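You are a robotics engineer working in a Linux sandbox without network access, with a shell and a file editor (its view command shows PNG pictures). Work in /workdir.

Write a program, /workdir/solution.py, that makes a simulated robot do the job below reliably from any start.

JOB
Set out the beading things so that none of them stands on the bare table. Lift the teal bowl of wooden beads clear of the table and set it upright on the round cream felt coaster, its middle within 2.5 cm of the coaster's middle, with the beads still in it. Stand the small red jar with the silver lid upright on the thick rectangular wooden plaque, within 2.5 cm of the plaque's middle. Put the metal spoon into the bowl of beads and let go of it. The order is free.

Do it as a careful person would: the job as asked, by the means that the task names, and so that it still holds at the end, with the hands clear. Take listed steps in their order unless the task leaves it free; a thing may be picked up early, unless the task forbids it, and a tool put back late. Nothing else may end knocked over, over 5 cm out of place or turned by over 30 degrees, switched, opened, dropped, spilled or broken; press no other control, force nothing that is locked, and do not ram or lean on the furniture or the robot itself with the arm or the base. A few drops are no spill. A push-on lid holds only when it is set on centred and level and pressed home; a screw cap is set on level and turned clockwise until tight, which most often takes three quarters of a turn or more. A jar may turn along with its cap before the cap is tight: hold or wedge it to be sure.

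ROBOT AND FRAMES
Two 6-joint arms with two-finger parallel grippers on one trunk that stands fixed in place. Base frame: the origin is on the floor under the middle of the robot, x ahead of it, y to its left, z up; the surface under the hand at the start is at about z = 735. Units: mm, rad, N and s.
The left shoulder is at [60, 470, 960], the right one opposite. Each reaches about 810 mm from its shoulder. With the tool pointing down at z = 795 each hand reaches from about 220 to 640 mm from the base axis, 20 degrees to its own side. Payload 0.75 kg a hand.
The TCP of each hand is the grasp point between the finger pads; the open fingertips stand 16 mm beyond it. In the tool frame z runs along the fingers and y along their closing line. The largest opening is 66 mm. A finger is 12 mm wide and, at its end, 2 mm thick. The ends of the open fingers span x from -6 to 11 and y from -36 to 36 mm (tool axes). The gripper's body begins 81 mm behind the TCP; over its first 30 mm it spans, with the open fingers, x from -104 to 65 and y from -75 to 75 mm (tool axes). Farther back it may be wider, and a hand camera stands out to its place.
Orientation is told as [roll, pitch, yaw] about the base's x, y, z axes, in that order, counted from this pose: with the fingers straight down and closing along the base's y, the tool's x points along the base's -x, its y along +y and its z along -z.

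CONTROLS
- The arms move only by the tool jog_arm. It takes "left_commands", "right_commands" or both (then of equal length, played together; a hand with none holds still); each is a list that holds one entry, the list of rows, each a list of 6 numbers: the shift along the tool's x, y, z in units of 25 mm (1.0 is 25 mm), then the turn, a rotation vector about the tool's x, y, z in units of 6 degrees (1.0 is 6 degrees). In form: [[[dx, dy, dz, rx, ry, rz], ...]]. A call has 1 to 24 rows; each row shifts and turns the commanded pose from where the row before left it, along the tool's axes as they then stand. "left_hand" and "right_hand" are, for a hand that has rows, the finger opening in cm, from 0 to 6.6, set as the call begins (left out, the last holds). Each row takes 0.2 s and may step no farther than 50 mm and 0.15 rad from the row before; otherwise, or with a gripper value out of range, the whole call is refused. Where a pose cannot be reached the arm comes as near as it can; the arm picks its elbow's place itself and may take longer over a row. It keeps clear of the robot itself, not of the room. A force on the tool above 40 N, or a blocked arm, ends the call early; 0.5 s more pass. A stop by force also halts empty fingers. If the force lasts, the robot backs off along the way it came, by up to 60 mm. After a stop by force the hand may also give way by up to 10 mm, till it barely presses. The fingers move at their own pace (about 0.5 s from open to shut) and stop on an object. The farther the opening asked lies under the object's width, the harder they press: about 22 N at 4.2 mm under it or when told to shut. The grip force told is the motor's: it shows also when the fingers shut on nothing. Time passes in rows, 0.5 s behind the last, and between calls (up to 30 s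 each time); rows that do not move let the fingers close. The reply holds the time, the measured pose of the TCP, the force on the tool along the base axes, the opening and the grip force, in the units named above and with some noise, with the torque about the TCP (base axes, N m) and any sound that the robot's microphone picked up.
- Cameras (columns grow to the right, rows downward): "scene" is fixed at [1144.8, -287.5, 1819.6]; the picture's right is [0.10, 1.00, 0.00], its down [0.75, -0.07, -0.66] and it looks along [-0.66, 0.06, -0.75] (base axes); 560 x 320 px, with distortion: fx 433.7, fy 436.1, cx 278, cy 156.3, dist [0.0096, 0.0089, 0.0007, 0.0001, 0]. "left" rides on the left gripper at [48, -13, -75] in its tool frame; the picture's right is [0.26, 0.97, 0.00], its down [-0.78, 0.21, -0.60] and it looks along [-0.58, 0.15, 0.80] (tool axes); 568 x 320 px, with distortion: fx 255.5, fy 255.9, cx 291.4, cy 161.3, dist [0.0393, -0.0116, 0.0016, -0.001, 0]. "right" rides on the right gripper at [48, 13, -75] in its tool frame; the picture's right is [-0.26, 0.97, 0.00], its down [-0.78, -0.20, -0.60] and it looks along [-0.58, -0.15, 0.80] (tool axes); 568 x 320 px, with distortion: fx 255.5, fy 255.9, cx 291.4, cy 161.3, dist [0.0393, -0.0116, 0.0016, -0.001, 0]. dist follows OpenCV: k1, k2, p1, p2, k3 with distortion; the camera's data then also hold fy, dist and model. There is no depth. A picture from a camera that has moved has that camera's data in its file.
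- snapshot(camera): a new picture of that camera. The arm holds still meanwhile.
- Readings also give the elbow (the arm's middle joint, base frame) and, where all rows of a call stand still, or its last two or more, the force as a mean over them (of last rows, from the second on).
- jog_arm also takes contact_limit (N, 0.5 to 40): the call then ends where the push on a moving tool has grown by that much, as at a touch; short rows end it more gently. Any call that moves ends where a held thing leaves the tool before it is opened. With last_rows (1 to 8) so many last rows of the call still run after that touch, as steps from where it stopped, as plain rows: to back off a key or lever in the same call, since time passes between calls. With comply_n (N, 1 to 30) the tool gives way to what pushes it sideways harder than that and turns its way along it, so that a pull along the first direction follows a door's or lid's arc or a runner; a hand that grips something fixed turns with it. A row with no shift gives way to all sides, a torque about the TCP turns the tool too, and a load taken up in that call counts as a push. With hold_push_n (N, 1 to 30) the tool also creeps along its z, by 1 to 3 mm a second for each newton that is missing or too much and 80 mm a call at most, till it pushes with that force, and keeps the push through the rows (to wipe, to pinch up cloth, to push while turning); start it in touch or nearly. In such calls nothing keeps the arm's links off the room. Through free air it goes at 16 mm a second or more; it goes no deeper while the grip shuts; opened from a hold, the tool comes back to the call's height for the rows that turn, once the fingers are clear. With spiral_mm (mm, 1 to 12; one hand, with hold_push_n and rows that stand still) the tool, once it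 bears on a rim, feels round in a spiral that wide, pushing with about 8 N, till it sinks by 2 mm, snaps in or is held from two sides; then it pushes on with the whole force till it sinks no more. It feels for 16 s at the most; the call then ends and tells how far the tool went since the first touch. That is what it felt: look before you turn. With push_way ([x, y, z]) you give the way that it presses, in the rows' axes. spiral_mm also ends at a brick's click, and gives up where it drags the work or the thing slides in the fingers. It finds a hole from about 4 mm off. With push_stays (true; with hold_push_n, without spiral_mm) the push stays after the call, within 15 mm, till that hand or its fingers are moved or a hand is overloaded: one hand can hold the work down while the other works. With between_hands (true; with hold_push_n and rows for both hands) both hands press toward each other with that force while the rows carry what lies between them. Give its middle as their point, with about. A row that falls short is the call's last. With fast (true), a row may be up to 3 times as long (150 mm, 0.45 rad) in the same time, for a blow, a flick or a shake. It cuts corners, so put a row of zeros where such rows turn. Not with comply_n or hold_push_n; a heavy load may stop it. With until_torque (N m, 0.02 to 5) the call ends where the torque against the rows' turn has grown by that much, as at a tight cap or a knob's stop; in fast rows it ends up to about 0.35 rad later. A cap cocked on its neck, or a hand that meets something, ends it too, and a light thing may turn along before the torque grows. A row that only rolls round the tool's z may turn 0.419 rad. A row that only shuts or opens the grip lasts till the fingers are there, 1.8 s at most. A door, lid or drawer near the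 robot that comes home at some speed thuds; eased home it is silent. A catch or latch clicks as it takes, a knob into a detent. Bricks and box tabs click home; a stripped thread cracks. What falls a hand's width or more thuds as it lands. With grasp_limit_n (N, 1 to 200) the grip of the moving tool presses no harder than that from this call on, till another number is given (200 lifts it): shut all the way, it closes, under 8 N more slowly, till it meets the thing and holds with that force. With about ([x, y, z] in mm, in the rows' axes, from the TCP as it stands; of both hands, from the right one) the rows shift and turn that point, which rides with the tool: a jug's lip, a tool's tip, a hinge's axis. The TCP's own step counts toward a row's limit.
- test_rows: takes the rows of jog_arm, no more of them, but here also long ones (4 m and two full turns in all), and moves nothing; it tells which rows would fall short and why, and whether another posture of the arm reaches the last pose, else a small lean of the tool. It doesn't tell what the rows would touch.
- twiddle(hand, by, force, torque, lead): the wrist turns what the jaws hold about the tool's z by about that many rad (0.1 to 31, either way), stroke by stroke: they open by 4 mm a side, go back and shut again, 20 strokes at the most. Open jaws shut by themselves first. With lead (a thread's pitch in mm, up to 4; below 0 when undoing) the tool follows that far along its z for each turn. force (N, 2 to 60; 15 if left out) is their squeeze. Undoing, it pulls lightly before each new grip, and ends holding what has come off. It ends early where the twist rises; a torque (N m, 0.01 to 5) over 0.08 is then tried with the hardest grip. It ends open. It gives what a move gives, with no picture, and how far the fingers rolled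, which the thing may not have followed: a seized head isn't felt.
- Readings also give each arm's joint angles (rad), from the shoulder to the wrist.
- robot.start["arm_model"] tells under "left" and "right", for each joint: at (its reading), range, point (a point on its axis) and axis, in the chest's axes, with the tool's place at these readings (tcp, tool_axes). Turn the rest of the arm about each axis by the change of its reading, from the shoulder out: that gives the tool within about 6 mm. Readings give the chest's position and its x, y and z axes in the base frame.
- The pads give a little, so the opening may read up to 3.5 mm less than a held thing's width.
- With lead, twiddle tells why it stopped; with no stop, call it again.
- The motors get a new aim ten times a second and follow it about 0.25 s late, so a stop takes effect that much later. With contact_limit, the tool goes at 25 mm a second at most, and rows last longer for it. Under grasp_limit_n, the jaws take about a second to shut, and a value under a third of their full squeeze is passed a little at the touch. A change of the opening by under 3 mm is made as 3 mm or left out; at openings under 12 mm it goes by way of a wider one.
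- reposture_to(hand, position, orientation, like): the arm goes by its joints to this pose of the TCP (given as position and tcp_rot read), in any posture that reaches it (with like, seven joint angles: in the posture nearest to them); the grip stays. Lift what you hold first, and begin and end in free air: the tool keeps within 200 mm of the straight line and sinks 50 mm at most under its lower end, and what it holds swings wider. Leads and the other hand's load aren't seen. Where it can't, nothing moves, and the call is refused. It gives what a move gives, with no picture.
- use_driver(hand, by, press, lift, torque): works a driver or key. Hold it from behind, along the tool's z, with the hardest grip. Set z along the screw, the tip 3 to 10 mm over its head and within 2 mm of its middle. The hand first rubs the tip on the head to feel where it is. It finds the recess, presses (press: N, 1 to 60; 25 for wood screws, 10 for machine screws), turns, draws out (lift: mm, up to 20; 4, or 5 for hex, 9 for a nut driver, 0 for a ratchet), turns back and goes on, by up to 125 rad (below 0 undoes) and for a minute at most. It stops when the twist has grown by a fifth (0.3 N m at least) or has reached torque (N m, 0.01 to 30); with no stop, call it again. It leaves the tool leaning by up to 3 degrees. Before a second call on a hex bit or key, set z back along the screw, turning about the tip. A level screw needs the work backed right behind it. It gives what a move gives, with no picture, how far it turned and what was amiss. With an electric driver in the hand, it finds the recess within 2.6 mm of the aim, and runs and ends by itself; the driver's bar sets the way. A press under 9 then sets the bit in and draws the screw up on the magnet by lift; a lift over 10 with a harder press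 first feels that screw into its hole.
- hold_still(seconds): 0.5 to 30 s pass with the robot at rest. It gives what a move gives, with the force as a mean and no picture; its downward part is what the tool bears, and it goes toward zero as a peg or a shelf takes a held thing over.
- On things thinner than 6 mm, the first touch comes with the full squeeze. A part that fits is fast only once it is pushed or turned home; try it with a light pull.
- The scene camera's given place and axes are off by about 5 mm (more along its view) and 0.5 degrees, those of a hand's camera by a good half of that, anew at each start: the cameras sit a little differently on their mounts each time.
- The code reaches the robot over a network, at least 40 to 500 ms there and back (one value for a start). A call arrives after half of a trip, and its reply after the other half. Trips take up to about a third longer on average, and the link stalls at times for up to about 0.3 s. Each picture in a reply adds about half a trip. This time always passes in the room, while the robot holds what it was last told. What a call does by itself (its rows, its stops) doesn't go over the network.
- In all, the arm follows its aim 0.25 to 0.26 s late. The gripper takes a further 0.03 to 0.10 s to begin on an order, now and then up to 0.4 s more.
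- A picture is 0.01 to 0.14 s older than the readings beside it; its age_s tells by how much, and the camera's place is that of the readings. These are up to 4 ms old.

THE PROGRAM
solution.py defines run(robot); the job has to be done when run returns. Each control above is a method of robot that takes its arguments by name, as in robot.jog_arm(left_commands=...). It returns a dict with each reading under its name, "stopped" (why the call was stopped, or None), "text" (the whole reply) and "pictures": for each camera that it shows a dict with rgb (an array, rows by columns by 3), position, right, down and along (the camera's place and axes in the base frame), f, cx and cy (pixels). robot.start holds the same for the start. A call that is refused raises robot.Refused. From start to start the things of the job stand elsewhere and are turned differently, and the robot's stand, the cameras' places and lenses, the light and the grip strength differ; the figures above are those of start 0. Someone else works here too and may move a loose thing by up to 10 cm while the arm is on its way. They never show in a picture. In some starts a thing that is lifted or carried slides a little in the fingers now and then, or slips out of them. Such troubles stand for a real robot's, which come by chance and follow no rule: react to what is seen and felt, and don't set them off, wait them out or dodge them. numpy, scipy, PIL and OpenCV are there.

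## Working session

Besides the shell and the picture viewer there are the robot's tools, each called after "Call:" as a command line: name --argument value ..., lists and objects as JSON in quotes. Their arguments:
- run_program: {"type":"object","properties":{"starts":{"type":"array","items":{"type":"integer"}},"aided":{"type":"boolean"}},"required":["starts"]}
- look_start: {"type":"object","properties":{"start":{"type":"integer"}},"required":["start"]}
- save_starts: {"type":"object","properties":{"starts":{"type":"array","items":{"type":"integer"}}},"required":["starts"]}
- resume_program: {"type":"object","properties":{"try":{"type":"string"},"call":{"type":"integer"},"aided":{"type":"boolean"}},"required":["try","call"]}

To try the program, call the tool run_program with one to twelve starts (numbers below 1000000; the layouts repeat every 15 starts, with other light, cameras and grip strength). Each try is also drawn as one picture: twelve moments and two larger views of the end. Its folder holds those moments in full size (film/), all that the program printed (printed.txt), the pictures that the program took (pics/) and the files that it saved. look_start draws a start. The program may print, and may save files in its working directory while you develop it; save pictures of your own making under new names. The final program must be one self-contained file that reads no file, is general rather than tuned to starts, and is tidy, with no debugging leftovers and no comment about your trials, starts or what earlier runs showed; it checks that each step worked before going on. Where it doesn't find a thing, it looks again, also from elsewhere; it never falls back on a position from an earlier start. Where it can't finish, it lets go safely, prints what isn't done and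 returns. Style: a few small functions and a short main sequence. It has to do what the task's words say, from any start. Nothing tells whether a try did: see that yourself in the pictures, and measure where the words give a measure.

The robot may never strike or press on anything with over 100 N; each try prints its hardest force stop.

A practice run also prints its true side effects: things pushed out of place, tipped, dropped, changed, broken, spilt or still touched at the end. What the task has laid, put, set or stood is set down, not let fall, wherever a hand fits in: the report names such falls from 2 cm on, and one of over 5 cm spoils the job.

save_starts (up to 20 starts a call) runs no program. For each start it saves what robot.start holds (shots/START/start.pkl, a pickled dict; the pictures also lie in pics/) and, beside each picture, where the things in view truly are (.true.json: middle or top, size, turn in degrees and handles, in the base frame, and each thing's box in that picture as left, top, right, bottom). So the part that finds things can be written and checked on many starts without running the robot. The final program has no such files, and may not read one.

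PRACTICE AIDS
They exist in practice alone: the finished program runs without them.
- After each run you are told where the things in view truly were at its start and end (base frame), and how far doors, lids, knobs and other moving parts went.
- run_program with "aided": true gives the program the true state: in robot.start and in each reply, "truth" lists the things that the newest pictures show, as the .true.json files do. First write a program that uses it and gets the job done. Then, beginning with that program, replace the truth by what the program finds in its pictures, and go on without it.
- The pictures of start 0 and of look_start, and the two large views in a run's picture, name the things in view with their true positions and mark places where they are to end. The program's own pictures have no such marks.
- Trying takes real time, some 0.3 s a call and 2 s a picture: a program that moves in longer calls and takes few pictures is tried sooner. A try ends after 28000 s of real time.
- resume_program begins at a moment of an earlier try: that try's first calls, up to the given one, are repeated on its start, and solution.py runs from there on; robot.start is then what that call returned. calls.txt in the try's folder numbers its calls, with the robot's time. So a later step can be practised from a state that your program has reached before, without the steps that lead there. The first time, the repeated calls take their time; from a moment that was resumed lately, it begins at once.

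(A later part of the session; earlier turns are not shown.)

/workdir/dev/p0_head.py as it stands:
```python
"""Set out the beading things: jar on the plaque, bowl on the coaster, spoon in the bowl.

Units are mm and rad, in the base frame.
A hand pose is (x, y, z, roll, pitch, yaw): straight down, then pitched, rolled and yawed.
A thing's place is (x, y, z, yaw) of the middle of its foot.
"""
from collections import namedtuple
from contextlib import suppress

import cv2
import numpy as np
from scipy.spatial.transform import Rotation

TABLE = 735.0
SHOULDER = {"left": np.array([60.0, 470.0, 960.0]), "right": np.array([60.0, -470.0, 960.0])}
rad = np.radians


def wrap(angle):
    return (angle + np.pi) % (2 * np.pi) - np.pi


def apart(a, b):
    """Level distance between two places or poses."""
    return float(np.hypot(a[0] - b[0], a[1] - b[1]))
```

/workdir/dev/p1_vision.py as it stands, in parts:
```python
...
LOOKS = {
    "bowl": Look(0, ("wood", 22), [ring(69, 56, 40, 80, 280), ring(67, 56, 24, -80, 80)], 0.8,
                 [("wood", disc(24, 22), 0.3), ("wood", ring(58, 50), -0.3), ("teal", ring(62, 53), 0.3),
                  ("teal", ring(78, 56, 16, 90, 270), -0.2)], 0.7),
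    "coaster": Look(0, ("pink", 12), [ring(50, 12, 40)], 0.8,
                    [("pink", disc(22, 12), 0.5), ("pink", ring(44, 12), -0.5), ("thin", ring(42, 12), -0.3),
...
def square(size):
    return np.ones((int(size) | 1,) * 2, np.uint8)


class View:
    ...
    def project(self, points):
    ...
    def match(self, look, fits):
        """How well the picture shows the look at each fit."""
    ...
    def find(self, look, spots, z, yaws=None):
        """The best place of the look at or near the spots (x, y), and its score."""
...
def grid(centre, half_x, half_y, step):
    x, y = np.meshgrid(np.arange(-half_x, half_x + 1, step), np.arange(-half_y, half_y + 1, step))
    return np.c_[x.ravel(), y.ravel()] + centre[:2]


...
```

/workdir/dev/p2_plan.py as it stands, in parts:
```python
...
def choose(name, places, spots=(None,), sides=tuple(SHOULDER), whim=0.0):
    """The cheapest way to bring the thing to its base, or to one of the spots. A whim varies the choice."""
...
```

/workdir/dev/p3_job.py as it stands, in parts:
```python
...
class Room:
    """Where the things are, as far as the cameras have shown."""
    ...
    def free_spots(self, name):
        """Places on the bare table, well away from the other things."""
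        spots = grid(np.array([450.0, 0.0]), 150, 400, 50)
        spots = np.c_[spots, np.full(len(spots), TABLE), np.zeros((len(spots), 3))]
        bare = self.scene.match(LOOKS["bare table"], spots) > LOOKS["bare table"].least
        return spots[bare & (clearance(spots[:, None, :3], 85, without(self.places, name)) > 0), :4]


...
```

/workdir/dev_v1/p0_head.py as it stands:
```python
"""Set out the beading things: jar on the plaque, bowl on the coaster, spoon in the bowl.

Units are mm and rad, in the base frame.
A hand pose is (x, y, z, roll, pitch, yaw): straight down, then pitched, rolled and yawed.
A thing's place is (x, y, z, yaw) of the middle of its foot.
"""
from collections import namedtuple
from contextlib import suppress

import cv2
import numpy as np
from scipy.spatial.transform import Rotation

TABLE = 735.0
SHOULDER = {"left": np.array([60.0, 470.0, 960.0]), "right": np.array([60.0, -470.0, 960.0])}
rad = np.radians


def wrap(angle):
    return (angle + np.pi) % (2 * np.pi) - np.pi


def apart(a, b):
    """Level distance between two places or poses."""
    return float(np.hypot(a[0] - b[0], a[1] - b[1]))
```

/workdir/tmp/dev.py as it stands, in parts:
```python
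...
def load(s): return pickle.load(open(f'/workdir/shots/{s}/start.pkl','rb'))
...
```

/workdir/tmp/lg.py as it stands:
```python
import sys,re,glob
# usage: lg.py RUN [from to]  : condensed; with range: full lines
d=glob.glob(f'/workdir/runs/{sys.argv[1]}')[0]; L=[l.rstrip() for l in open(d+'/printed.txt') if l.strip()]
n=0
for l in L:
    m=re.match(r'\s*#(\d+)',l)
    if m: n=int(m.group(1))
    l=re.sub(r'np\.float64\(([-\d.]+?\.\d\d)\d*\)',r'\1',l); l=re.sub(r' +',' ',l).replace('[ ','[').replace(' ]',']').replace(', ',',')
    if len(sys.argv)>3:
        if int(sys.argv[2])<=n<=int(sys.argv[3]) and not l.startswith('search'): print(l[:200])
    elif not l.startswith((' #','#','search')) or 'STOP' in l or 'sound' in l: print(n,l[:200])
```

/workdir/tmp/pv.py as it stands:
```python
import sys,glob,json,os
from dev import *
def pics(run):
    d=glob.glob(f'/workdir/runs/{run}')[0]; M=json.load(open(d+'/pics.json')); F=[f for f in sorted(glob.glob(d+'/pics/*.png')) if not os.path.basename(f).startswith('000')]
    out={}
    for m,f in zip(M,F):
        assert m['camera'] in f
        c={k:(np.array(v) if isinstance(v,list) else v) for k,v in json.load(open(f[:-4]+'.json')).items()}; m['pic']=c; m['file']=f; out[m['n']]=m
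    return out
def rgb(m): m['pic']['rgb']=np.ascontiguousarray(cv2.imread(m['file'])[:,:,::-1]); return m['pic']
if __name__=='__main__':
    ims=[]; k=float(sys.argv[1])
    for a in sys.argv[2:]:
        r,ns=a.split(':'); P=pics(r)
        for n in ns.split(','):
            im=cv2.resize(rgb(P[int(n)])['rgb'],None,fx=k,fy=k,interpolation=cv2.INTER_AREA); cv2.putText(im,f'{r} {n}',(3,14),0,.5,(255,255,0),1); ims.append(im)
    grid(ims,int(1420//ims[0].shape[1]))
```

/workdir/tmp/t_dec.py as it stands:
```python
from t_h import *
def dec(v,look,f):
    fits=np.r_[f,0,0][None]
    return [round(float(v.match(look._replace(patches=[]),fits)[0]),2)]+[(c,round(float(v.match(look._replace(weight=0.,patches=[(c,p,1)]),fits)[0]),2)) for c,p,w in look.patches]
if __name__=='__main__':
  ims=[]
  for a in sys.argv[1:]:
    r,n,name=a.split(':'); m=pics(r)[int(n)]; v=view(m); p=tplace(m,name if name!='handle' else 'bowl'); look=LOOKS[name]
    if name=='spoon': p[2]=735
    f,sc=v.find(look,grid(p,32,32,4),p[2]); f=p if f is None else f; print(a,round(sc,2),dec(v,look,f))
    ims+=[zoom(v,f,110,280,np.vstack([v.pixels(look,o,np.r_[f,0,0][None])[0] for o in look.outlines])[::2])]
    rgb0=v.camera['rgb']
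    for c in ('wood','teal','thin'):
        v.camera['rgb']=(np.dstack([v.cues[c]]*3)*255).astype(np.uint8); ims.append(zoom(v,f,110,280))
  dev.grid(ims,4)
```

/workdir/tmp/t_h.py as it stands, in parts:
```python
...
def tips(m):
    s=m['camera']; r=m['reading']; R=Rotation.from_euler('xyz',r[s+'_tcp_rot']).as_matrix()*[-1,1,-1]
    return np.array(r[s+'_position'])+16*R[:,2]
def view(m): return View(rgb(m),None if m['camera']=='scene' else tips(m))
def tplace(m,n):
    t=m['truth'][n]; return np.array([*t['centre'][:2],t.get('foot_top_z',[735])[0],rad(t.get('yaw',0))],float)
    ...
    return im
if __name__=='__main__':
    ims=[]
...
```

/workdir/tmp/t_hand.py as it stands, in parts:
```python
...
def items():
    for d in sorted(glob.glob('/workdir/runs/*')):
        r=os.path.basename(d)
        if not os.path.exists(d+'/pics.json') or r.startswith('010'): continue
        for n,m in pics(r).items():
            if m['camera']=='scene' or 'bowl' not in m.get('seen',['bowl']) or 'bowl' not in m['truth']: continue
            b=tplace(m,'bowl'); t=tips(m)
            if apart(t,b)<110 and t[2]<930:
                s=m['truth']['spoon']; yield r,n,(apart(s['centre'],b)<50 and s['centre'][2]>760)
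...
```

View /workdir/tmp/m.png

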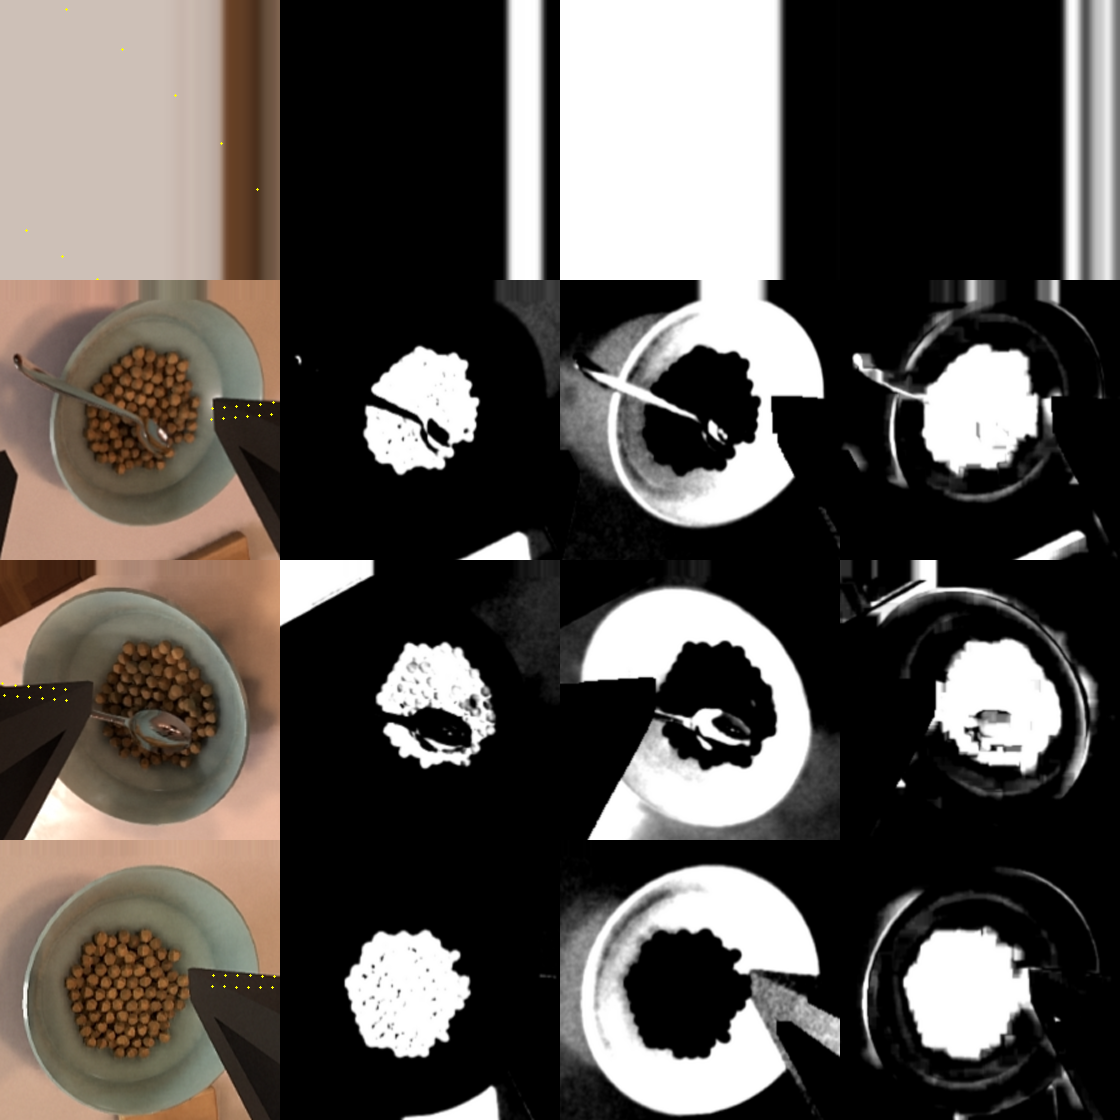

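```bash
cd /workdir/tmp && cat > t_hole.py <<'E'
from t_h import *
import os
from multiprocessing import Pool
def items():
    for d in sorted(glob.glob('/workdir/runs/*')):
        r=os.path.basename(d)
        if not os.path.exists(d+'/pics.json') or r.startswith('010'): continue
        for n,m in pics(r).items():
            if m['camera']=='scene' or 'bowl' not in m.get('seen',['bowl']) or 'bowl' not in m['truth']: continue
            b=tplace(m,'bowl'); t=tips(m)
            if apart(t,b)<110 and t[2]<930:
                s=m['truth']['spoon']; yield r,n,(apart(s['centre'],b)<50 and s['centre'][2]>760)
def gap(v,b):
    top=grid(b,60,60,1); top=np.c_[top,np.full(len(top),b[2]+22)].reshape(121,121,3)
    beads=(cv2.remap(v.cues['wood'],v.project(top),None,cv2.INTER_LINEAR)>0.3).astype(np.uint8)
    beads[np.hypot(*(top-b[:3]).T[:2])>52]=0
    heap=cv2.fillConvexPoly(beads*0,cv2.convexHull(cv2.findNonZero(cv2.morphologyEx(beads,cv2.MORPH_OPEN,square(5)))),1)
    heap=cv2.erode(heap,square(7))
    hole=cv2.morphologyEx(heap*(1-beads),cv2.MORPH_OPEN,square(3))
    pic=cv2.remap(v.camera['rgb'],v.project(top),None,cv2.INTER_LINEAR)
    return int(hole.sum()),np.vstack([pic,np.dstack([hole*255,beads*255,heap*90]).astype(np.uint8)])
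def one(a):
    r,n,full=a; m=pics(r)[n]; v=view(m); b=tplace(m,'bowl')
    b2,sc=v.find(LOOKS['bowl'],grid(b,30,30,3),b[2]); b[:2]=b2[:2]
    A,im=gap(v,b); im=np.ascontiguousarray(im)
    cv2.putText(im,f'{r[1:3]}/{r[9:]} {n} {A}',(1,10),0,.38,(255,255,0),1)
    return A,im,sc
if __name__=='__main__':
    cv2.setNumThreads(1); I=list(items()); Rs=Pool(2).map(one,I)
    pos=sorted([r for r,i in zip(Rs,I) if i[2]],key=lambda r:r[0]); neg=sorted([r for r,i in zip(Rs,I) if not i[2]],key=lambda r:-r[0])
    print('pos',[(r[0],round(r[2],2)) for r in pos]); print('neg',len(neg),[r[0] for r in neg])
    dev.grid([r[1] for r in pos[:22]+neg[:22]],11)
E
time python t_hole.py
```

```text
pos [(88, 0.53), (174, 0.67), (354, 0.96), (410, 0.97), (415, 0.93), (440, 0.97), (448, 0.98), (454, 1.0), (455, 0.96), (494, 1.04), (498, 0.98), (510, 0.96), (518, 0.94), (519, 0.89), (549, 0.95), (709, 0.9), (782, 0.8), (812, 0.81), (826, 0.96), (855, 0.99), (958, 1.0), (994, 0.95), (1055, 0.91), (1074, 1.01), (1141, 1.03), (1209, 0.89), (1231, 0.89), (1241, 0.88), (1258, 0.64), (1354, 0.83)]
neg 98 [1323, 1214, 1159, 1137, 1051, 1039, 1032, 873, 850, 841, 810, 701, 681, 657, 656, 573, 546, 537, 536, 513, 499, 462, 440, 423, 375, 361, 355, 339, 295, 214, 201, 186, 144, 141, 114, 110, 106, 83, 72, 64, 64, 64, 61, 60, 56, 55, 54, 54, 52, 51, 50, 48, 48, 47, 47, 44, 43, 41, 40, 39, 36, 35, 35, 30, 28, 20, 18, 18, 17, 15, 14, 12, 12, 12, 9, 9, 9, 9, 0, 0, 0, 0, 0, 0, 0, 0, 0, 0, 0, 0, 0, 0, 0, 0, 0, 0, 0, 0]
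real	0m12.413s
user	0m23.418s
sys	0m0.720s
```

View /workdir/tmp/m.png

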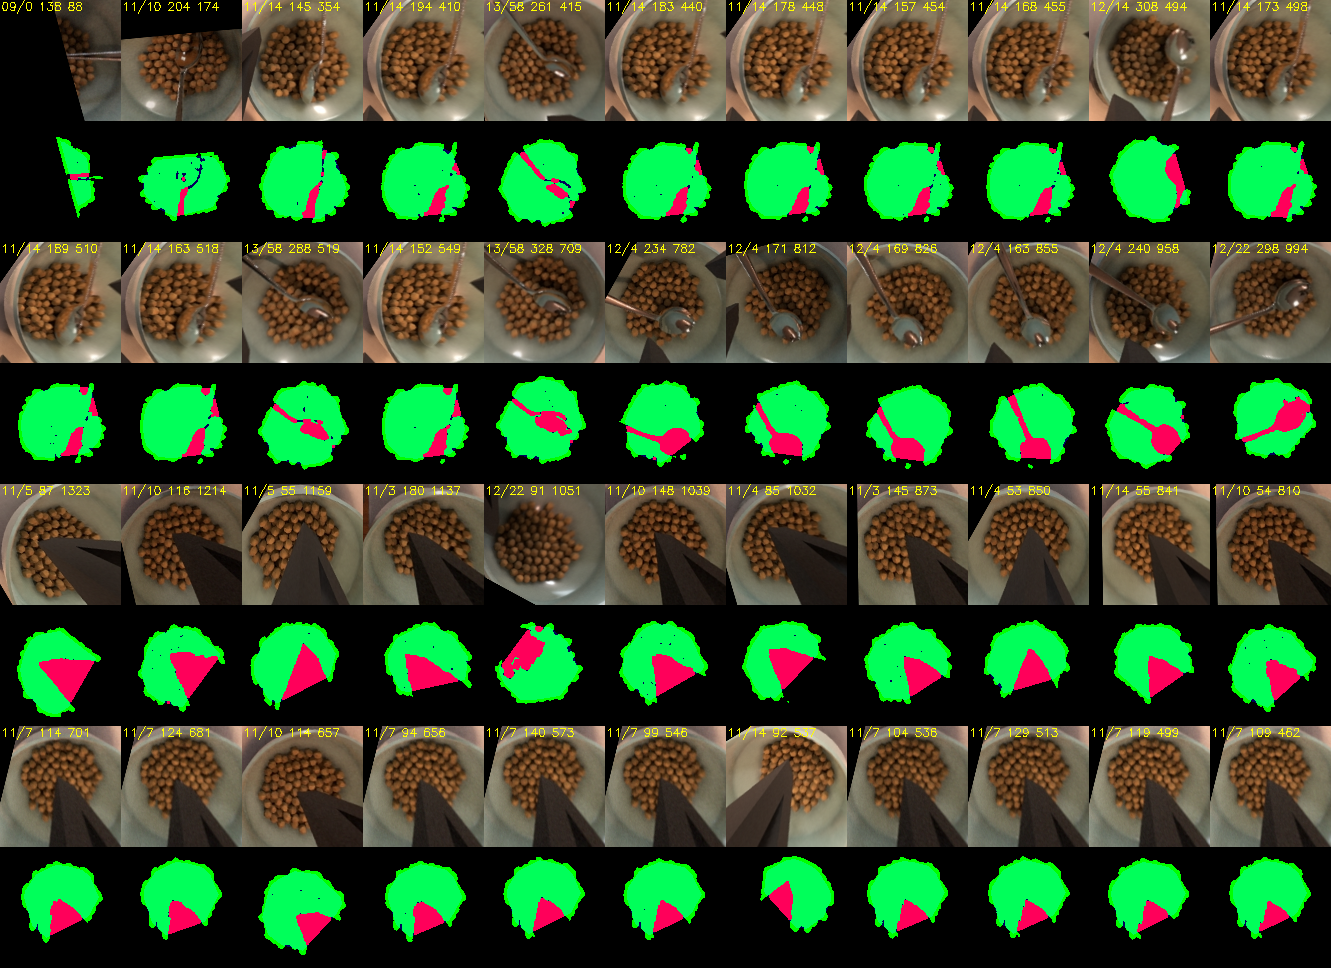

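```bash
cd /workdir && python tmp/lg.py 013_start5 162 200; echo; python tmp/lg.py 013_start49 288 300 | cut -c1-170;  python tmp/lg.py 013_start49 380 396 | cut -c1-170; grep "search" runs/013_start49/printed.txt | grep -E "caddy|spoon" | head -20
```

```text
 #162 r t212.2 n1 [385.8,-408.9,839.4] [16 0 -15] F [-1.7,1.2,-10.5] w 49.6 0.0
 #163 r t213.1 n1 [386.6,-409.0,847.1] [16 0 -15] F [0.3,-0.1,-8.3] w 49.6 0.0
 #164 r t214.4 n3 [370.8,-385.5,861.7] [22 6 -13] F [0.1,-0.4,-9.6] w 49.6 0.0
#165 snap right
sight bowl [404.67 -350.04 750.16 -0.] 0.86 err [10.7 -1.] z 3.2 tyaw 48.0
 #166 r t216.4 n4 [371.5,-383.5,863.3] [22 6 -13] F [5.9,-0.2,-6.2] w 65.6 0.1
 #167 r t220.3 n16 [328.0,-445.7,1068.2] [0 -25 20] F [1.6,0.5,-7.4] w 65.6 0.1
#168 snap scene {'bowl': (394,-349,775,0),'coaster': (395,-351,741,0),'jar': (531,-268,784,0),'plaque': (537,-281,743,0),'spoon': (527,30,742,0)}
plan spoon right 12.3 [13.26 -5.8 13.02] [24. 27. 0. 274.26 120.] [350. -200. 735. 0.] off [12.62 -4.64 0. 0.]
 #169 r t226.4 n16 [472.8,-272.0,990.0] [27 -9 -32] F [-12.2,-5.1,-3.1] w 65.6 0.0
 #170 r t230.2 n16 [512.5,0.8,861.7] [19 25 -77] F [-17.8,-16.5,-0.5] w 65.6 0.0
#171 snap scene {'bowl': (394,-349,775,0),'coaster': (395,-351,741,0),'jar': (531,-268,784,0),'plaque': (537,-281,743,0),'spoon': (527,30,742,0)}
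#172 snap right
sight spoon [521.99 30.21 733.35 4.76] 1.47 err [-5. 0.2] z -1.6 tyaw -85.0
 #173 r t233.6 n6 [503.8,30.5,811.0] [23 30 -76] F [1.6,1.5,4.9] w 65.6 0.2
#174 snap right
sight spoon [527.84 24.09 733. 4.74] 1.44 err [0.8 -5.9] z -2.0 tyaw -85.0
 #175 r t235.7 n4 [503.5,31.3,810.8] [23 30 -76] F [1.9,1.6,3.4] w 29.6 0.0
 #176 r t237.0 n3 [519.5,13.1,803.1] [26 25 -76] F [5.3,5.8,2.2] w 29.6 0.0
 #177 r t237.8 n1 [520.4,11.4,801.0] [27 24 -76] F [5.4,5.0,4.1] w 29.6 0.0
 #178 r t238.7 n1 [521.1,11.0,799.8] [27 25 -77] F [-0.2,0.6,4.9] w 29.6 0.0
 #179 r t239.5 n1 [521.4,10.8,796.9] [27 25 -77] F [0.2,1.2,5.2] w 29.6 0.0
 #180 r t240.4 n1 [520.3,9.0,790.0] [26 24 -77] F [-16.6,-15.4,2.9] w 29.6 0.0
 #181 r t241.2 n1 [521.1,10.5,787.7] [26 24 -77] F [-9.2,-7.7,5.0] w 29.6 0.0
 #182 r t242.1 n1 [521.3,10.0,782.9] [26 24 -77] F [-15.0,-14.0,5.4] w 29.6 0.1
 #183 r t242.9 n1 [521.6,10.3,780.3] [26 24 -77] F [-15.9,-14.9,5.0] w 29.6 0.1
 #184 r t243.8 n1 [525.1,11.9,782.4] [27 25 -77] F [1.5,2.3,3.6] w 29.6 0.0
 #185 r t244.6 n1 [524.2,11.0,777.9] [27 25 -77] F [-8.6,-6.4,3.8] w 29.6 0.1
 #186 r t245.5 n1 [523.5,10.6,775.3] [27 25 -77] F [-0.9,-1.0,5.2] w 29.6 0.1
 #187 r t246.3 n1 [523.0,9.8,770.5] [26 24 -77] F [-6.9,-6.1,5.0] w 29.6 0.0
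 #188 r t247.3 n1 [522.7,9.3,766.5] [26 24 -77] F [-8.6,-9.2,5.6] w 29.6 0.1
 #189 r t248.1 n1 [522.1,9.1,761.8] [26 24 -77] F [-14.5,-14.2,6.4] w 29.6 0.1
 #190 r t249.0 n1 [522.1,9.0,759.5] [26 24 -77] F [-15.3,-14.3,6.2] w 29.6 0.1
 #191 r t249.8 n1 [522.8,10.7,757.0] [27 25 -77] F [-9.7,-9.3,5.4] w 29.6 0.0
 #192 r t250.7 n1 [523.5,11.3,756.9] [27 25 -77] F [-4.9,-3.8,7.3] w 29.6 0.1
 #193 r t251.5 n1 [523.8,11.8,756.8] [27 25 -77] F [-9.9,-8.2,9.5] w 29.6 0.1
 #194 r t252.4 n1 [523.8,11.8,756.7] [27 25 -77] F [-15.4,-16.9,11.4] w 29.6 0.1
lower [10.3 5.6 3.3 0.8 0.7 0.6 0.5] [6.2 5.4 7.3 9.5 11.4] 5.300000000000001 19
 #195 r t254.1 n4 [524.6,11.8,755.9] [27 25 -77] F [-12.3,-11.2,9.1] w 14.0 1.2
 #196 r t255.0 n1 [525.1,12.5,755.5] [28 25 -76] F [-12.0,-11.8,11.0] w 14.0 1.2
grasp spoon [522.38 10.68 748.02 0.42 0.47 -1.55] [2.72 1.82 7.48 0.02 0.01 -0.01]
 #197 r t256.6 n4 [523.4,12.1,749.4] [27 25 -76] F [-6.3,-5.9,5.1] w 0.0 24.1 HELD spoon [12. 3. 16.] tilt 13
 #198 r t258.3 n4 [531.2,11.1,756.8] [28 25 -76] F [-1.0,-3.4,6.3] w 29.2 0.0
Trying again: the spoon is not in the fingers
 #199 r t259.2 n1 [530.7,10.9,756.8] [28 25 -76] F [14.9,13.6,0.0] w 28.8 0.0
 #200 r t260.1 n1 [528.5,9.8,756.8] [27 25 -77] F [13.9,10.7,-1.4] w 29.2 0.0

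 #288 r t374.6 n1 [360.1,-271.4,845.4] [16 -1 45] F [0.4,0.6,-10.0] w 49.7 0.0
 #289 r t376.1 n4 [327.2,-274.7,862.3] [22 6 47] F [2.7,2.3,-7.3] w 49.7 0.0
#290 snap right
sight bowl [305.19 -231.42 747.29 0.11] 0.83 err [5.2 0.6] z 0.3 tyaw 19.0
 #291 r t378.5 n4 [326.7,-274.0,863.1] [23 6 47] F [6.2,2.4,-5.8] w 65.6 0.0
 #292 r t382.5 n16 [330.0,-446.0,1072.8] [1 -26 20] F [9.7,0.2,6.4] w 65.6 0.1
#293 snap scene {'bowl': (300,-232,775,0),'coaster': (304,-221,741,0),'jar': (588,-219,784,0),'plaque': (587,-216,743,0),'spoon': (560,134,742,0)}
plan spoon left 4390.3 [13.26 -7.55 12.09] [32. 27. 0. 229.07 150.] None off [15.51 -21.7 0. 0.]
Trying again: the spoon is out of reach
#294 snap scene {'bowl': (300,-232,775,0),'coaster': (304,-221,741,0),'jar': (588,-219,784,0),'plaque': (587,-216,743,0),'spoon': (560,134,742,0)}
plan spoon left 1017.3 [13.26 -1.98 14.12] [8. 27. 0. 229.07 120.] None off [0. 0. 0. 0.]
Trying again: the spoon is out of reach
#295 snap scene {'bowl': (300,-232,775,0),'coaster': (304,-221,741,0),'jar': (588,-219,784,0),'plaque': (587,-216,743,0),'spoon': (560,134,742,0)}
plan spoon left 1017.2 [13.26 -1.98 14.12] [8. 27. 0. 229.07 120.] None off [0. 0. 0. 0.]
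Trying again: the spoon is out of reach
#296 snap scene {'bowl': (300,-232,775,0),'coaster': (304,-221,741,0),'jar': (588,-219,784,0),'plaque': (587,-216,743,0),'spoon': (560,134,742,0)}
plan spoon left 1022.1 [15.4 -1.8 12.82] [8. 36. 0. 229.07 120.] None off [0. 0. 0. 0.]
Trying again: the spoon is out of reach
#297 snap scene {'bowl': (300,-232,775,0),'coaster': (304,-221,741,0),'jar': (588,-219,784,0),'plaque': (587,-216,743,0),'spoon': (560,134,742,0)}
plan spoon left 12.3 [15.4 -3.57 12.44] [16. 36. 0. 229.07 180.] [500. 0. 735. 0.] off [0. 0. 0. 0.]
 #298 l t398.3 n16 [401.8,239.6,984.6] [22 0 -88] F [-10.9,9.0,-3.9] w 65.9 0.2
 #299 l t402.3 n16 [522.1,154.2,860.2] [13 34 -124] F [-15.8,16.6,0.5] w 65.9 0.0
#300 snap scene {'bowl': (300,-232,775,0),'coaster': (304,-221,741,0),'jar': (588,-219,784,0),'plaque': (587,-216,743,0),'spoon': (560,134,742,0)}
 #380 l t489.9 n1 [485.7,-1.7,837.2] [20 35 -169] F [-2.5,3.5,-10.1] w 29.7 0.0
 #381 l t490.9 n1 [485.9,-2.5,846.5] [21 35 -169] F [4.8,-6.3,-8.5] w 29.7 0.0
 #382 l t492.4 n3 [477.6,17.7,860.8] [12 33 -174] F [0.6,-0.4,-8.4] w 29.7 0.0
#383 snap left
sight spoon [508.51 5.55 730.97 3.12] 0.99 err [10.5 -7.5] z -1.0 tyaw 176.0
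 #384 l t494.9 n4 [477.7,17.3,863.5] [11 34 -175] F [7.5,-10.3,-6.2] w 65.9 0.0
 #385 l t498.9 n16 [459.3,273.2,1017.4] [28 -3 -100] F [13.5,-9.2,1.1] w 65.9 0.1
 #386 l t502.9 n16 [329.6,449.6,1074.0] [-2 -27 -20] F [11.4,-0.7,5.9] w 65.9 0.1
#387 snap scene {'bowl': (300,-232,775,0),'coaster': (304,-221,741,0),'jar': (588,-219,784,0),'plaque': (587,-216,743,0),'spoon': (498,13,742,13)}
plan spoon right 8.8 [13.26 3.93 13.7] [-16. 27. 0. 178.53 300.] [400. -350. 735. 0.] off [0. 0. 0. 0.]
 #388 r t509.2 n16 [466.0,-278.9,988.5] [-25 -4 98] F [-11.1,-6.0,-1.5] w 65.6 0.0
 #389 r t513.2 n16 [502.5,-19.9,859.8] [-12 27 172] F [-14.0,-17.7,-0.9] w 65.6 0.1
#390 snap scene {'bowl': (300,-232,775,0),'coaster': (304,-221,741,0),'jar': (588,-219,784,0),'plaque': (587,-216,743,0),'spoon': (498,13,742,13)}
Trying again: something has been moved
 #391 r t518.3 n16 [470.8,-274.0,975.2] [-24 -3 99] F [11.7,7.1,-1.3] w 65.6 0.0
 #392 r t522.2 n16 [334.3,-444.8,1066.5] [0 -25 21] F [10.7,1.7,4.7] w 65.6 0.0
#393 snap scene {'bowl': (300,-232,775,0),'coaster': (304,-221,741,0),'jar': (588,-219,784,0),'plaque': (587,-216,743,0),'spoon': (498,13,742,13)}
plan spoon right 1013.5 [8.5 6.43 14.44] [-24. 9. 0. 174.2 15.] None off [0. 0. 0. 0.]
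Trying again: the spoon is out of reach
#394 snap scene {'bowl': (300,-232,775,0),'coaster': (304,-221,741,0),'jar': (588,-219,784,0),'plaque': (587,-216,743,0),'spoon': (498,13,742,13)}
plan spoon right 1013.7 [15.4 3.57 12.44] [-16. 36. 0. 174.2 285.] None off [0. 0. 0. 0.]
Trying again: the spoon is out of reach
#395 snap scene {'bowl': (300,-232,775,0),'coaster': (304,-221,741,0),'jar': (588,-219,784,0),'plaque': (587,-216,743,0),'spoon': (498,13,742,13)}
plan spoon right 1013.5 [13.26 3.93 13.7] [-16. 27. 0. 174.2 300.] None off [0. 0. 0. 0.]
Trying again: the spoon is out of reach
#396 snap scene {'bowl': (300,-232,775,0),'coaster': (304,-221,741,0),'jar': (588,-219,784,0),'plaque': (587,-216,743,0),'spoon': (498,13,742,13)}
plan spoon right 1015.0 [15.4 5.26 11.83] [-24. 36. 0. 174.2 270.] None off [0. 0. 0. 0.]
Trying again: the spoon is out of reach
Not done: spoon
search caddy [534.09 257.67 735.     0.17] 0.51 
search caddy [593.81 366.15 735.     0.35] 0.82  err [-10.2  30.2] z 0.0 tyaw None
search spoon [550.1  157.98 735.     4.  ] 1.22  err [-9.9 24. ] z 0.0 tyaw -131.0
search spoon [555.53 142.78 735.     4.01] 1.19  err [-4.5  8.8] z 0.0 tyaw -131.0
search spoon [555.78 142.99 735.     4.  ] 1.2  err [-4.2  9. ] z 0.0 tyaw -131.0
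search spoon [555.96 140.27 735.     4.  ] 1.21  err [-4.   6.3] z 0.0 tyaw -131.0
search spoon [565.55 136.35 735.     4.01] 1.21  err [5.6 2.4] z 0.0 tyaw -131.0
search spoon [550.07 157.98 735.     4.  ] 1.21  err [-9.9 24. ] z 0.0 tyaw -131.0
search spoon [550.1  157.89 735.     4.  ] 1.21  err [-9.9 23.9] z 0.0 tyaw -131.0
search spoon [549.99 158.03 735.     4.01] 1.19  err [-10.  24.] z 0.0 tyaw -131.0
search spoon [550.   157.82 735.     4.  ] 1.21  err [-10.   23.8] z 0.0 tyaw -131.0
search spoon [550.17 158.02 735.     4.  ] 1.2  err [-9.8 24. ] z 0.0 tyaw -131.0
search spoon [486.95  34.11 735.     3.04] 0.98  err [-11.   21.1] z 3.0 tyaw 176.0
search spoon [487.26  34.13 735.     3.04] 1.01  err [-10.7  21.1] z 3.0 tyaw 176.0
search spoon [484.83  36.17 735.     3.  ] 0.91  err [-13.2  23.2] z 3.0 tyaw 176.0
search spoon [484.94  36.1  735.     3.  ] 0.93  err [-13.1  23.1] z 3.0 tyaw 176.0
search spoon [485.01  36.08 735.     3.01] 0.93  err [-13.   23.1] z 3.0 tyaw 176.0
search spoon [486.61  35.59 735.     3.01] 0.94  err [-11.4  22.6] z 3.0 tyaw 176.0
```

```bash
cd /workdir && for d in runs/011* runs/012* runs/013*; do grep -A1 "^grasp spoon" $d/printed.txt | tr -s ' ' | tr '\n' ' ' | sed 's/--/\n/g' | sed -E "s|grasp spoon \[[^]]*\]|$(basename $d)|; s/#[0-9]+ ([lr]) t[0-9.]+ n[0-9] \[[^]]*\]/\1/; s/F \[[^]]*\]//"; echo; grep "^plan spoon" $d/printed.txt | tr -s ' ' | awk '$4<1000' | cut -c1-90 | uniq | head -4; done | grep -v '^$'
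```

```text
011_start10 [ 2.62 1.28 6.78 0.01 0.01 -0. ]   r [ 28 25 -67]  w 2.2 21.6 HELD spoon [30. -2. 31.] tilt 50  
plan spoon right 12.9 [-37.26 5.8 13.02] [ 24. 27. 180. 105.56 270. ] None 
011_start14 [-0.64 -0.72 6.8 -0. 0. 0. ]   r [-33 7 131]  w 4.8 21.3 HELD spoon [ 8. 3. 16.] tilt 11  
plan spoon right 17.9 [ 8.5 8.37 13.4 ] [-32. 9. 0. 139.64 75. ] None 
plan spoon left 12.9 [13.26 0. 14.26] [ 0. 27. 0. 149.02 120. ] None 
011_start4 [-0.7 -0.03 4.68 -0. 0.01 -0. ]   l [ 9 27 -130]  w 4.5 28.4 HELD spoon [ 8. -4. 16.] tilt 15  
plan spoon left 15.9 [13.26 -1.98 14.12] [ 8. 27. 0. 227.51 120. ] None 
011_start5 [1.85 1.2 6.4 0.01 0.01 0. ]   r [ 19 26 -79]  w 4.8 33.2 HELD spoon [12. -7. 19.] tilt 19  
plan spoon right 12.0 [13.26 -3.93 13.7 ] [ 16. 27. 0. 275.32 270. ] None 
012_start14 [ 0.27 3.88 26.29 -0.01 -0. 0.01]  Trying again: the fingers have landed on the spoon 
 012_start14 [ 2. 2.07 25.34 -0.01 -0.01 -0.01]  Trying again: the fingers have landed on the spoon 
 012_start14 [ 1.34 2.35 12.89 -0.01 0. 0.01]   r [-41 7 130]  w 13.4 0.0  
plan spoon right 21.3 [ 8.5 10.16 12.11] [-40. 9. 0. 139.67 270. ] None off [-4.11 2.52 0.
plan spoon right 21.3 [ 6. 10.28 12.26] [-40. 0. 0. 139.67 270. ] None off [-6.3 1.17 0. ]
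plan spoon right 22.5 [ 8.5 10.16 12.11] [-40. 9. 0. 139.67 270. ] None off [-4.77 1.92 0.
012_start22 [-0.28 1.08 7.58 0. -0. 0. ]   r [ 10 -36 25]  w 13.7 0.0  
 012_start22 [-0.97 -2.13 -0.6 -0. -0.01 -0. ]   r [ 0 0 -104]  w 13.7 0.0  
plan spoon right 15.6 [15.4 1.8 12.82] [ 8. -36. 180. 209.84 255. ] [ 400. -250. 735. 0.] 
plan spoon right 1.4 [-18. 0. 16.] [ 0. 0. 0. 250.21 345. ] None off [7.53 6.09 0. ] 
012_start4 [ 1.59 -0.99 4.63 0.01 0. -0. ]   l [ 9 18 -133]  w 14.8 1.2  
plan spoon left 11.7 [10.94 -2.12 15.07] [ 8. 18. 0. 226.25 60. ] None off [-4.85 -2.92 0.
013_start14 [ 0.22 -5.76 9.29 -0. -0.02 -0.01]   l [ 0 -46 -41]  w 5.8 21.1 HELD spoon [11. -7. 8.] tilt 2  
 013_start14 [-0.84 3.75 0.46 0.01 -0.01 -0. ]   r [-8 -1 54]  w 6.5 21.2 HELD spoon [-15. -2. 9.] tilt 0  
plan spoon left 18.6 [17.31 -0. 11.31] [ 0. -45. 180. 139.7 60. ] [300. -50. 735. 0.] off 
plan spoon right 2.1 [-18. 2.23 15.84] [-8. 0. 0. 57.31 45. ] None off [ 1.42 -1.35 0. 0. 
plan spoon right 2.1 [-18. 2.23 15.84] [-8. 0. 0. 57.31 60. ] None off [1.23 0.59 0. 0. ] 
013_start3 [-0.96 -3.96 2.08 -0. -0. -0. ]   l [ 0 -19 -27]  w 4.8 29.8 HELD spoon [-0. -7. 11.] tilt 12  
 013_start3 [-0.09 0.78 1.46 0. -0. 0. ]   r [ -8 0 100]  w 5.6 29.8 HELD spoon [ 7. -2. 10.] tilt 6  
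plan spoon left 5.4 [10.94 -0. 15.22] [ 0. -18. 180. 149.01 105. ] [350. 0. 735. 0.] off [
plan spoon right 1.9 [-18. 2.23 15.84] [-8. 0. 0. 98.91 60. ] None off [6.08 3.47 0. 0. ] 
plan spoon right 2.0 [-18. 2.23 15.84] [-8. 0. 0. 98.91 60. ] None off [ 5.29 18.85 0. 0. 
013_start49 [ 1.95 -1.94 7.46 0.01 0.01 -0. ]   l [ 20 35 -122]  w 2.7 32.9 HELD spoon [ 6. -8. 15.] tilt 47  
plan spoon left 12.3 [15.4 -3.57 12.44] [ 16. 36. 0. 229.07 180. ] [500. 0. 735. 0.] off [
plan spoon right 8.8 [13.26 3.93 13.7 ] [-16. 27. 0. 178.53 300. ] [ 400. -350. 735. 0.] o
013_start5 [ 2.72 1.82 7.48 0.02 0.01 -0.01]   r [ 27 25 -76]  w 0.0 24.1 HELD spoon [12. 3. 16.] tilt 13  
plan spoon right 12.3 [13.26 -5.8 13.02] [ 24. 27. 0. 274.26 120. ] [ 350. -200. 735. 0.] 
013_start58 [ 3.63 -1.56 -0.7 0.01 -0. -0. ]   l [ 1 9 -93]  w 4.3 25.0 HELD spoon [14. 2. 9.] tilt 22  
plan spoon left 3.6 [ 8.5 0. 15.8] [ 0. 9. 0. 260.74 60. ] None off [ 14.4 -11.67 0. 0. ] 
plan spoon left 4.2 [ 8.5 0. 15.8] [ 0. 9. 0. 260.74 60. ] None off [ 8.14 -8.35 0. 0. ] 
```

```bash
cd /workdir/tmp && cat > t_via.py <<'E'
from t_h import *
exec(open('/workdir/dev/p3_job.py').read()); log=lambda *a:None
class R: start={}
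m=pics('013_start49')[297]; room=Room(R()); room.scene=view(m)
off=np.array([-10,24,0,0])
room.places={n:tplace(m,n)+off for n in ('bowl','coaster','jar','plaque','spoon')}; room.places['spoon'][2]=735; room.places['caddy']=np.array([594,366,735,0.])
S=room.free_spots('spoon'); print(S[:,:2].astype(int).tolist())
P=room.places
for s in S:
    a=choose('spoon',P,[s]); 
    if a.cost<1000:
        b=choose('spoon',{**P,'spoon':np.r_[s[:3],a.put_yaw]}); print(s[:2],a.side,round(a.cost,1),np.degrees(a.put_yaw),b.side,round(b.cost,1))
E
time python t_via.py
```

```text
[[400, -350], [450, -350], [500, -350], [550, -350], [600, -350], [450, -300], [500, -50], [500, 0], [550, 0], [600, 0], [500, 50], [550, 50], [600, 50], [500, 100], [550, 100], [600, 100]]
[500. -50.] left 12.4 150.0 right 4.9
[500.   0.] left 9.2 165.0 right 10.3
[550.   0.] left 13.6 165.0 right 1015.5
[600.   0.] left 28.9 165.0 right 1028.0
[500.  50.] left 9.0 180.0 right 1014.5
[550.  50.] left 10.6 180.0 left 1015.6
[600.  50.] left 17.1 180.0 left 1018.9
[500. 100.] left 9.3 210.00000000000003 left 1014.1
[550. 100.] left 10.4 195.0 left 1015.1
[600. 100.] left 16.0 195.0 left 1018.4
real	0m4.661s
user	0m4.718s
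sys	0m0.068s
```

```bash
cd /workdir/tmp && cat > t_bare.py <<'E'
from t_h import *
ims=[]
for r in ('013_start49','013_start3','013_start5','013_start8','013_start14','013_start58'):
    m=[m for m in pics(r).values() if m['camera']=='scene'][2]; v=view(m)
    spots = grid(np.array([450.0, 0.0]), 150, 400, 50)
    spots = np.c_[spots, np.full(len(spots), TABLE), np.zeros((len(spots), 3))]
    sc=v.match(LOOKS['bare table'],spots); im=v.camera['rgb'].copy()
    for u,s in zip(v.project(spots[:,:3]),sc): cv2.circle(im,(int(u[0]),int(u[1])),2,(0,255,0) if s>.75 else (255,255,0) if s>.5 else (255,0,0),-1)
    ims+=[im,(np.dstack([v.cues['thin'],v.cues['plain'],v.cues['plain']*0])*255).astype(np.uint8)]
dev.grid([cv2.resize(i,None,fx=.62,fy=.62,interpolation=cv2.INTER_AREA) for i in ims],4)
E
python t_bare.py
```

```text
(no output)
```

View /workdir/tmp/m.png

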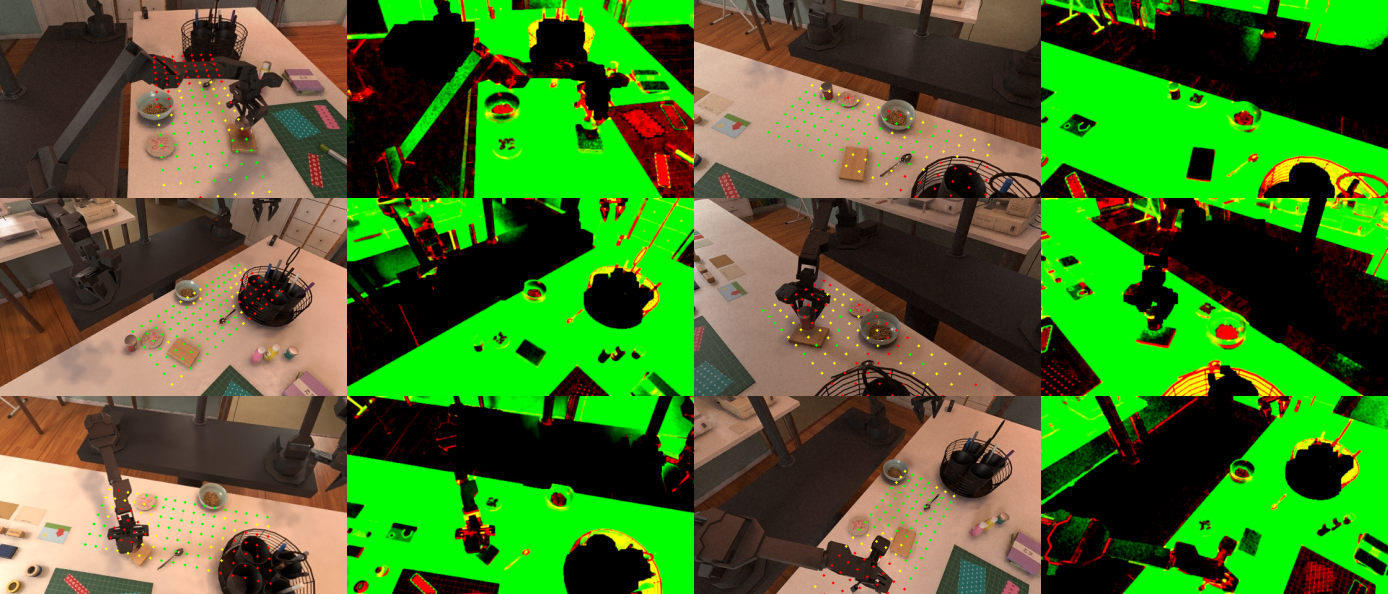

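```bash
cd /workdir/tmp && python pv.py 1 013_start49:297,387 013_start58:258,326 && python - <<'E'
import dev,numpy as np
print([ (s,*np.round(dev.load(s)['pictures']['scene']['position']).astype(int).tolist()) for s in range(75)])
E
```

```text
[(0, 1145, -288, 1820), (1, 1039, 64, 1364), (2, 914, -370, 1483), (3, 902, 164, 1451), (4, 737, -549, 1537), (5, 791, -549, 1514), (6, 1250, 246, 1616), (7, 987, -222, 1547), (8, 785, 382, 1357), (9, 969, 321, 1435), (10, 1102, 336, 1757), (11, 582, -581, 1571), (12, 898, 305, 1441), (13, 742, -422, 1382), (14, 828, 43, 1640), (15, 932, -496, 1462), (16, 1074, -180, 1384), (17, 714, -640, 1462), (18, 929, -63, 1482), (19, 950, -215, 1503), (20, 722, -456, 1619), (21, 759, -576, 1352), (22, 1126, 178, 1332), (23, 662, -592, 1462), (24, 1043, 421, 1829), (25, 692, 454, 1490), (26, 333, 677, 1360), (27, 1063, -170, 1453), (28, 787, -383, 1879), (29, 747, 520, 1435), (30, 775, -601, 1537), (31, 871, -702, 1340), (32, -103, -372, 1578), (33, 989, -52, 1412), (34, 785, -537, 1491), (35, 868, -304, 1563), (36, 681, -452, 1529), (37, 658, -562, 1585), (38, 831, -352, 1504), (39, 862, 224, 1589), (40, 873, -530, 1899), (41, 1011, -425, 1341), (42, 1053, -70, 1459), (43, 805, -78, 1550), (44, 712, -510, 1569), (45, 987, -203, 1486), (46, 911, 103, 1502), (47, 878, -175, 1568), (48, 630, 326, 1551), (49, 284, -780, 1404), (50, -280, -410, 1458), (51, 838, -157, 1563), (52, 870, 466, 1413), (53, 816, -710, 1770), (54, 813, 409, 1520), (55, 792, -366, 1584), (56, 812, -406, 1566), (57, 1058, 4, 1435), (58, 540, -332, 1586), (59, 1051, 345, 1833), (60, 743, -479, 1625), (61, 1060, 0, 1353), (62, 1007, -376, 1363), (63, 1285, -214, 1590), (64, 988, -377, 1393), (65, 865, -418, 1531), (66, 664, -627, 1363), (67, 886, 486, 1373), (68, 1144, -694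, 1479), (69, 683, 542, 1487), (70, 761, -377, 1599), (71, 795, 392, 1507), (72, 1012, 234, 1888), (73, 755, 502, 1482), (74, 954, 326, 1910)]
```

View /workdir/tmp/m.png

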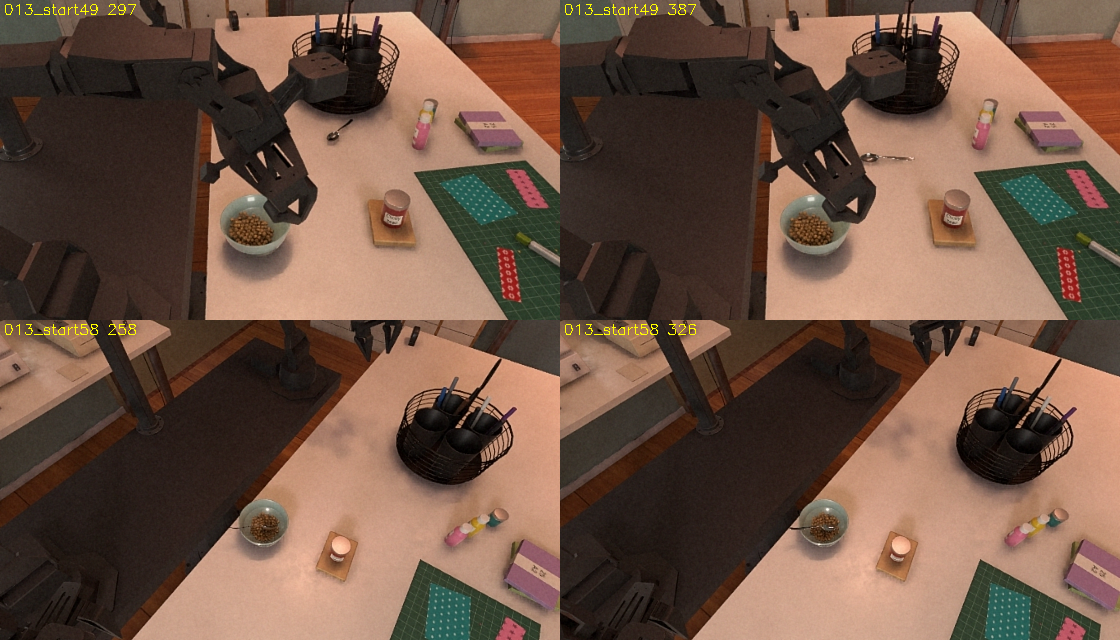

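```bash
cd /workdir/tmp && python t_dec.py 013_start8:4:bowl 013_start8:166:bowl 013_start58:4:jar 2>&1 | tail -4; grep -m8 -n "snap\|search" ../runs/013_start58/printed.txt | cut -c1-150;  grep "search jar" ../runs/013_start58/printed.txt | head -6
```

```text
013_start8:4:bowl 0.98 [0.54, ('wood', 0.99), ('wood', 0.14), ('teal', 0.63), ('teal', 0.0)]
013_start8:166:bowl 1.04 [0.61, ('wood', 0.98), ('wood', 0.16), ('teal', 0.58), ('teal', 0.0)]
013_start58:4:jar 0.48 [0.39, ('red', 0.0), ('red', 0.05), ('red', 0.0), ('plain', 1.0)]
1:search caddy [600.99 544.09 735.     0.08] 1.06  err [-3.   8.1] z 0.0 tyaw None
5:#4 snap scene {'bowl': (270, 333, 763, 0), 'coaster': (294, -43, 741, 0), 'jar': (446, -135, 768, 0), 'plaque': (505, 13, 743, 0), 'spoon': (522, 28
6:search plaque [498.25  16.79 735.     1.76] 1.15  err [-6.7  3.8] z 0.0 tyaw 100.0
7:search jar [ 448.68 -162.14  735.     -0.11] 0.48  err [  2.7 -27.1] z 0.0 tyaw 64.0
8:search bowl [262.72 338.65 735.     0.06] 1.08  err [-7.3  5.6] z 0.0 tyaw 178.0
9:search coaster [285.48 -36.88 735.     0.38] 0.87  err [-8.5  6.1] z 0.0 tyaw -136.0
12:#7 snap left 
13:search jar [453.6   58.14 734.79  -0.07] 0.4  err [  7.6 193.1] z -0.2 tyaw 64.0
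search jar [ 448.68 -162.14  735.     -0.11] 0.48  err [  2.7 -27.1] z 0.0 tyaw 64.0
search jar [453.6   58.14 734.79  -0.07] 0.4  err [  7.6 193.1] z -0.2 tyaw 64.0
search jar [ 703.42 -190.23  736.39    0.14] 0.46  err [257.4 -55.2] z 1.4 tyaw 64.0
search jar [ 449.3  -160.17  735.      0.12] 0.49  err [  3.3 -25.2] z 0.0 tyaw 64.0
search jar [ 469.25 -153.58  734.4    -0.12] 0.91  err [ 23.2 -18.6] z -0.6 tyaw 64.0
search jar [448.07 -76.14 735.     0.12] 0.33  err [ 2.1 58.9] z 0.0 tyaw 64.0
```

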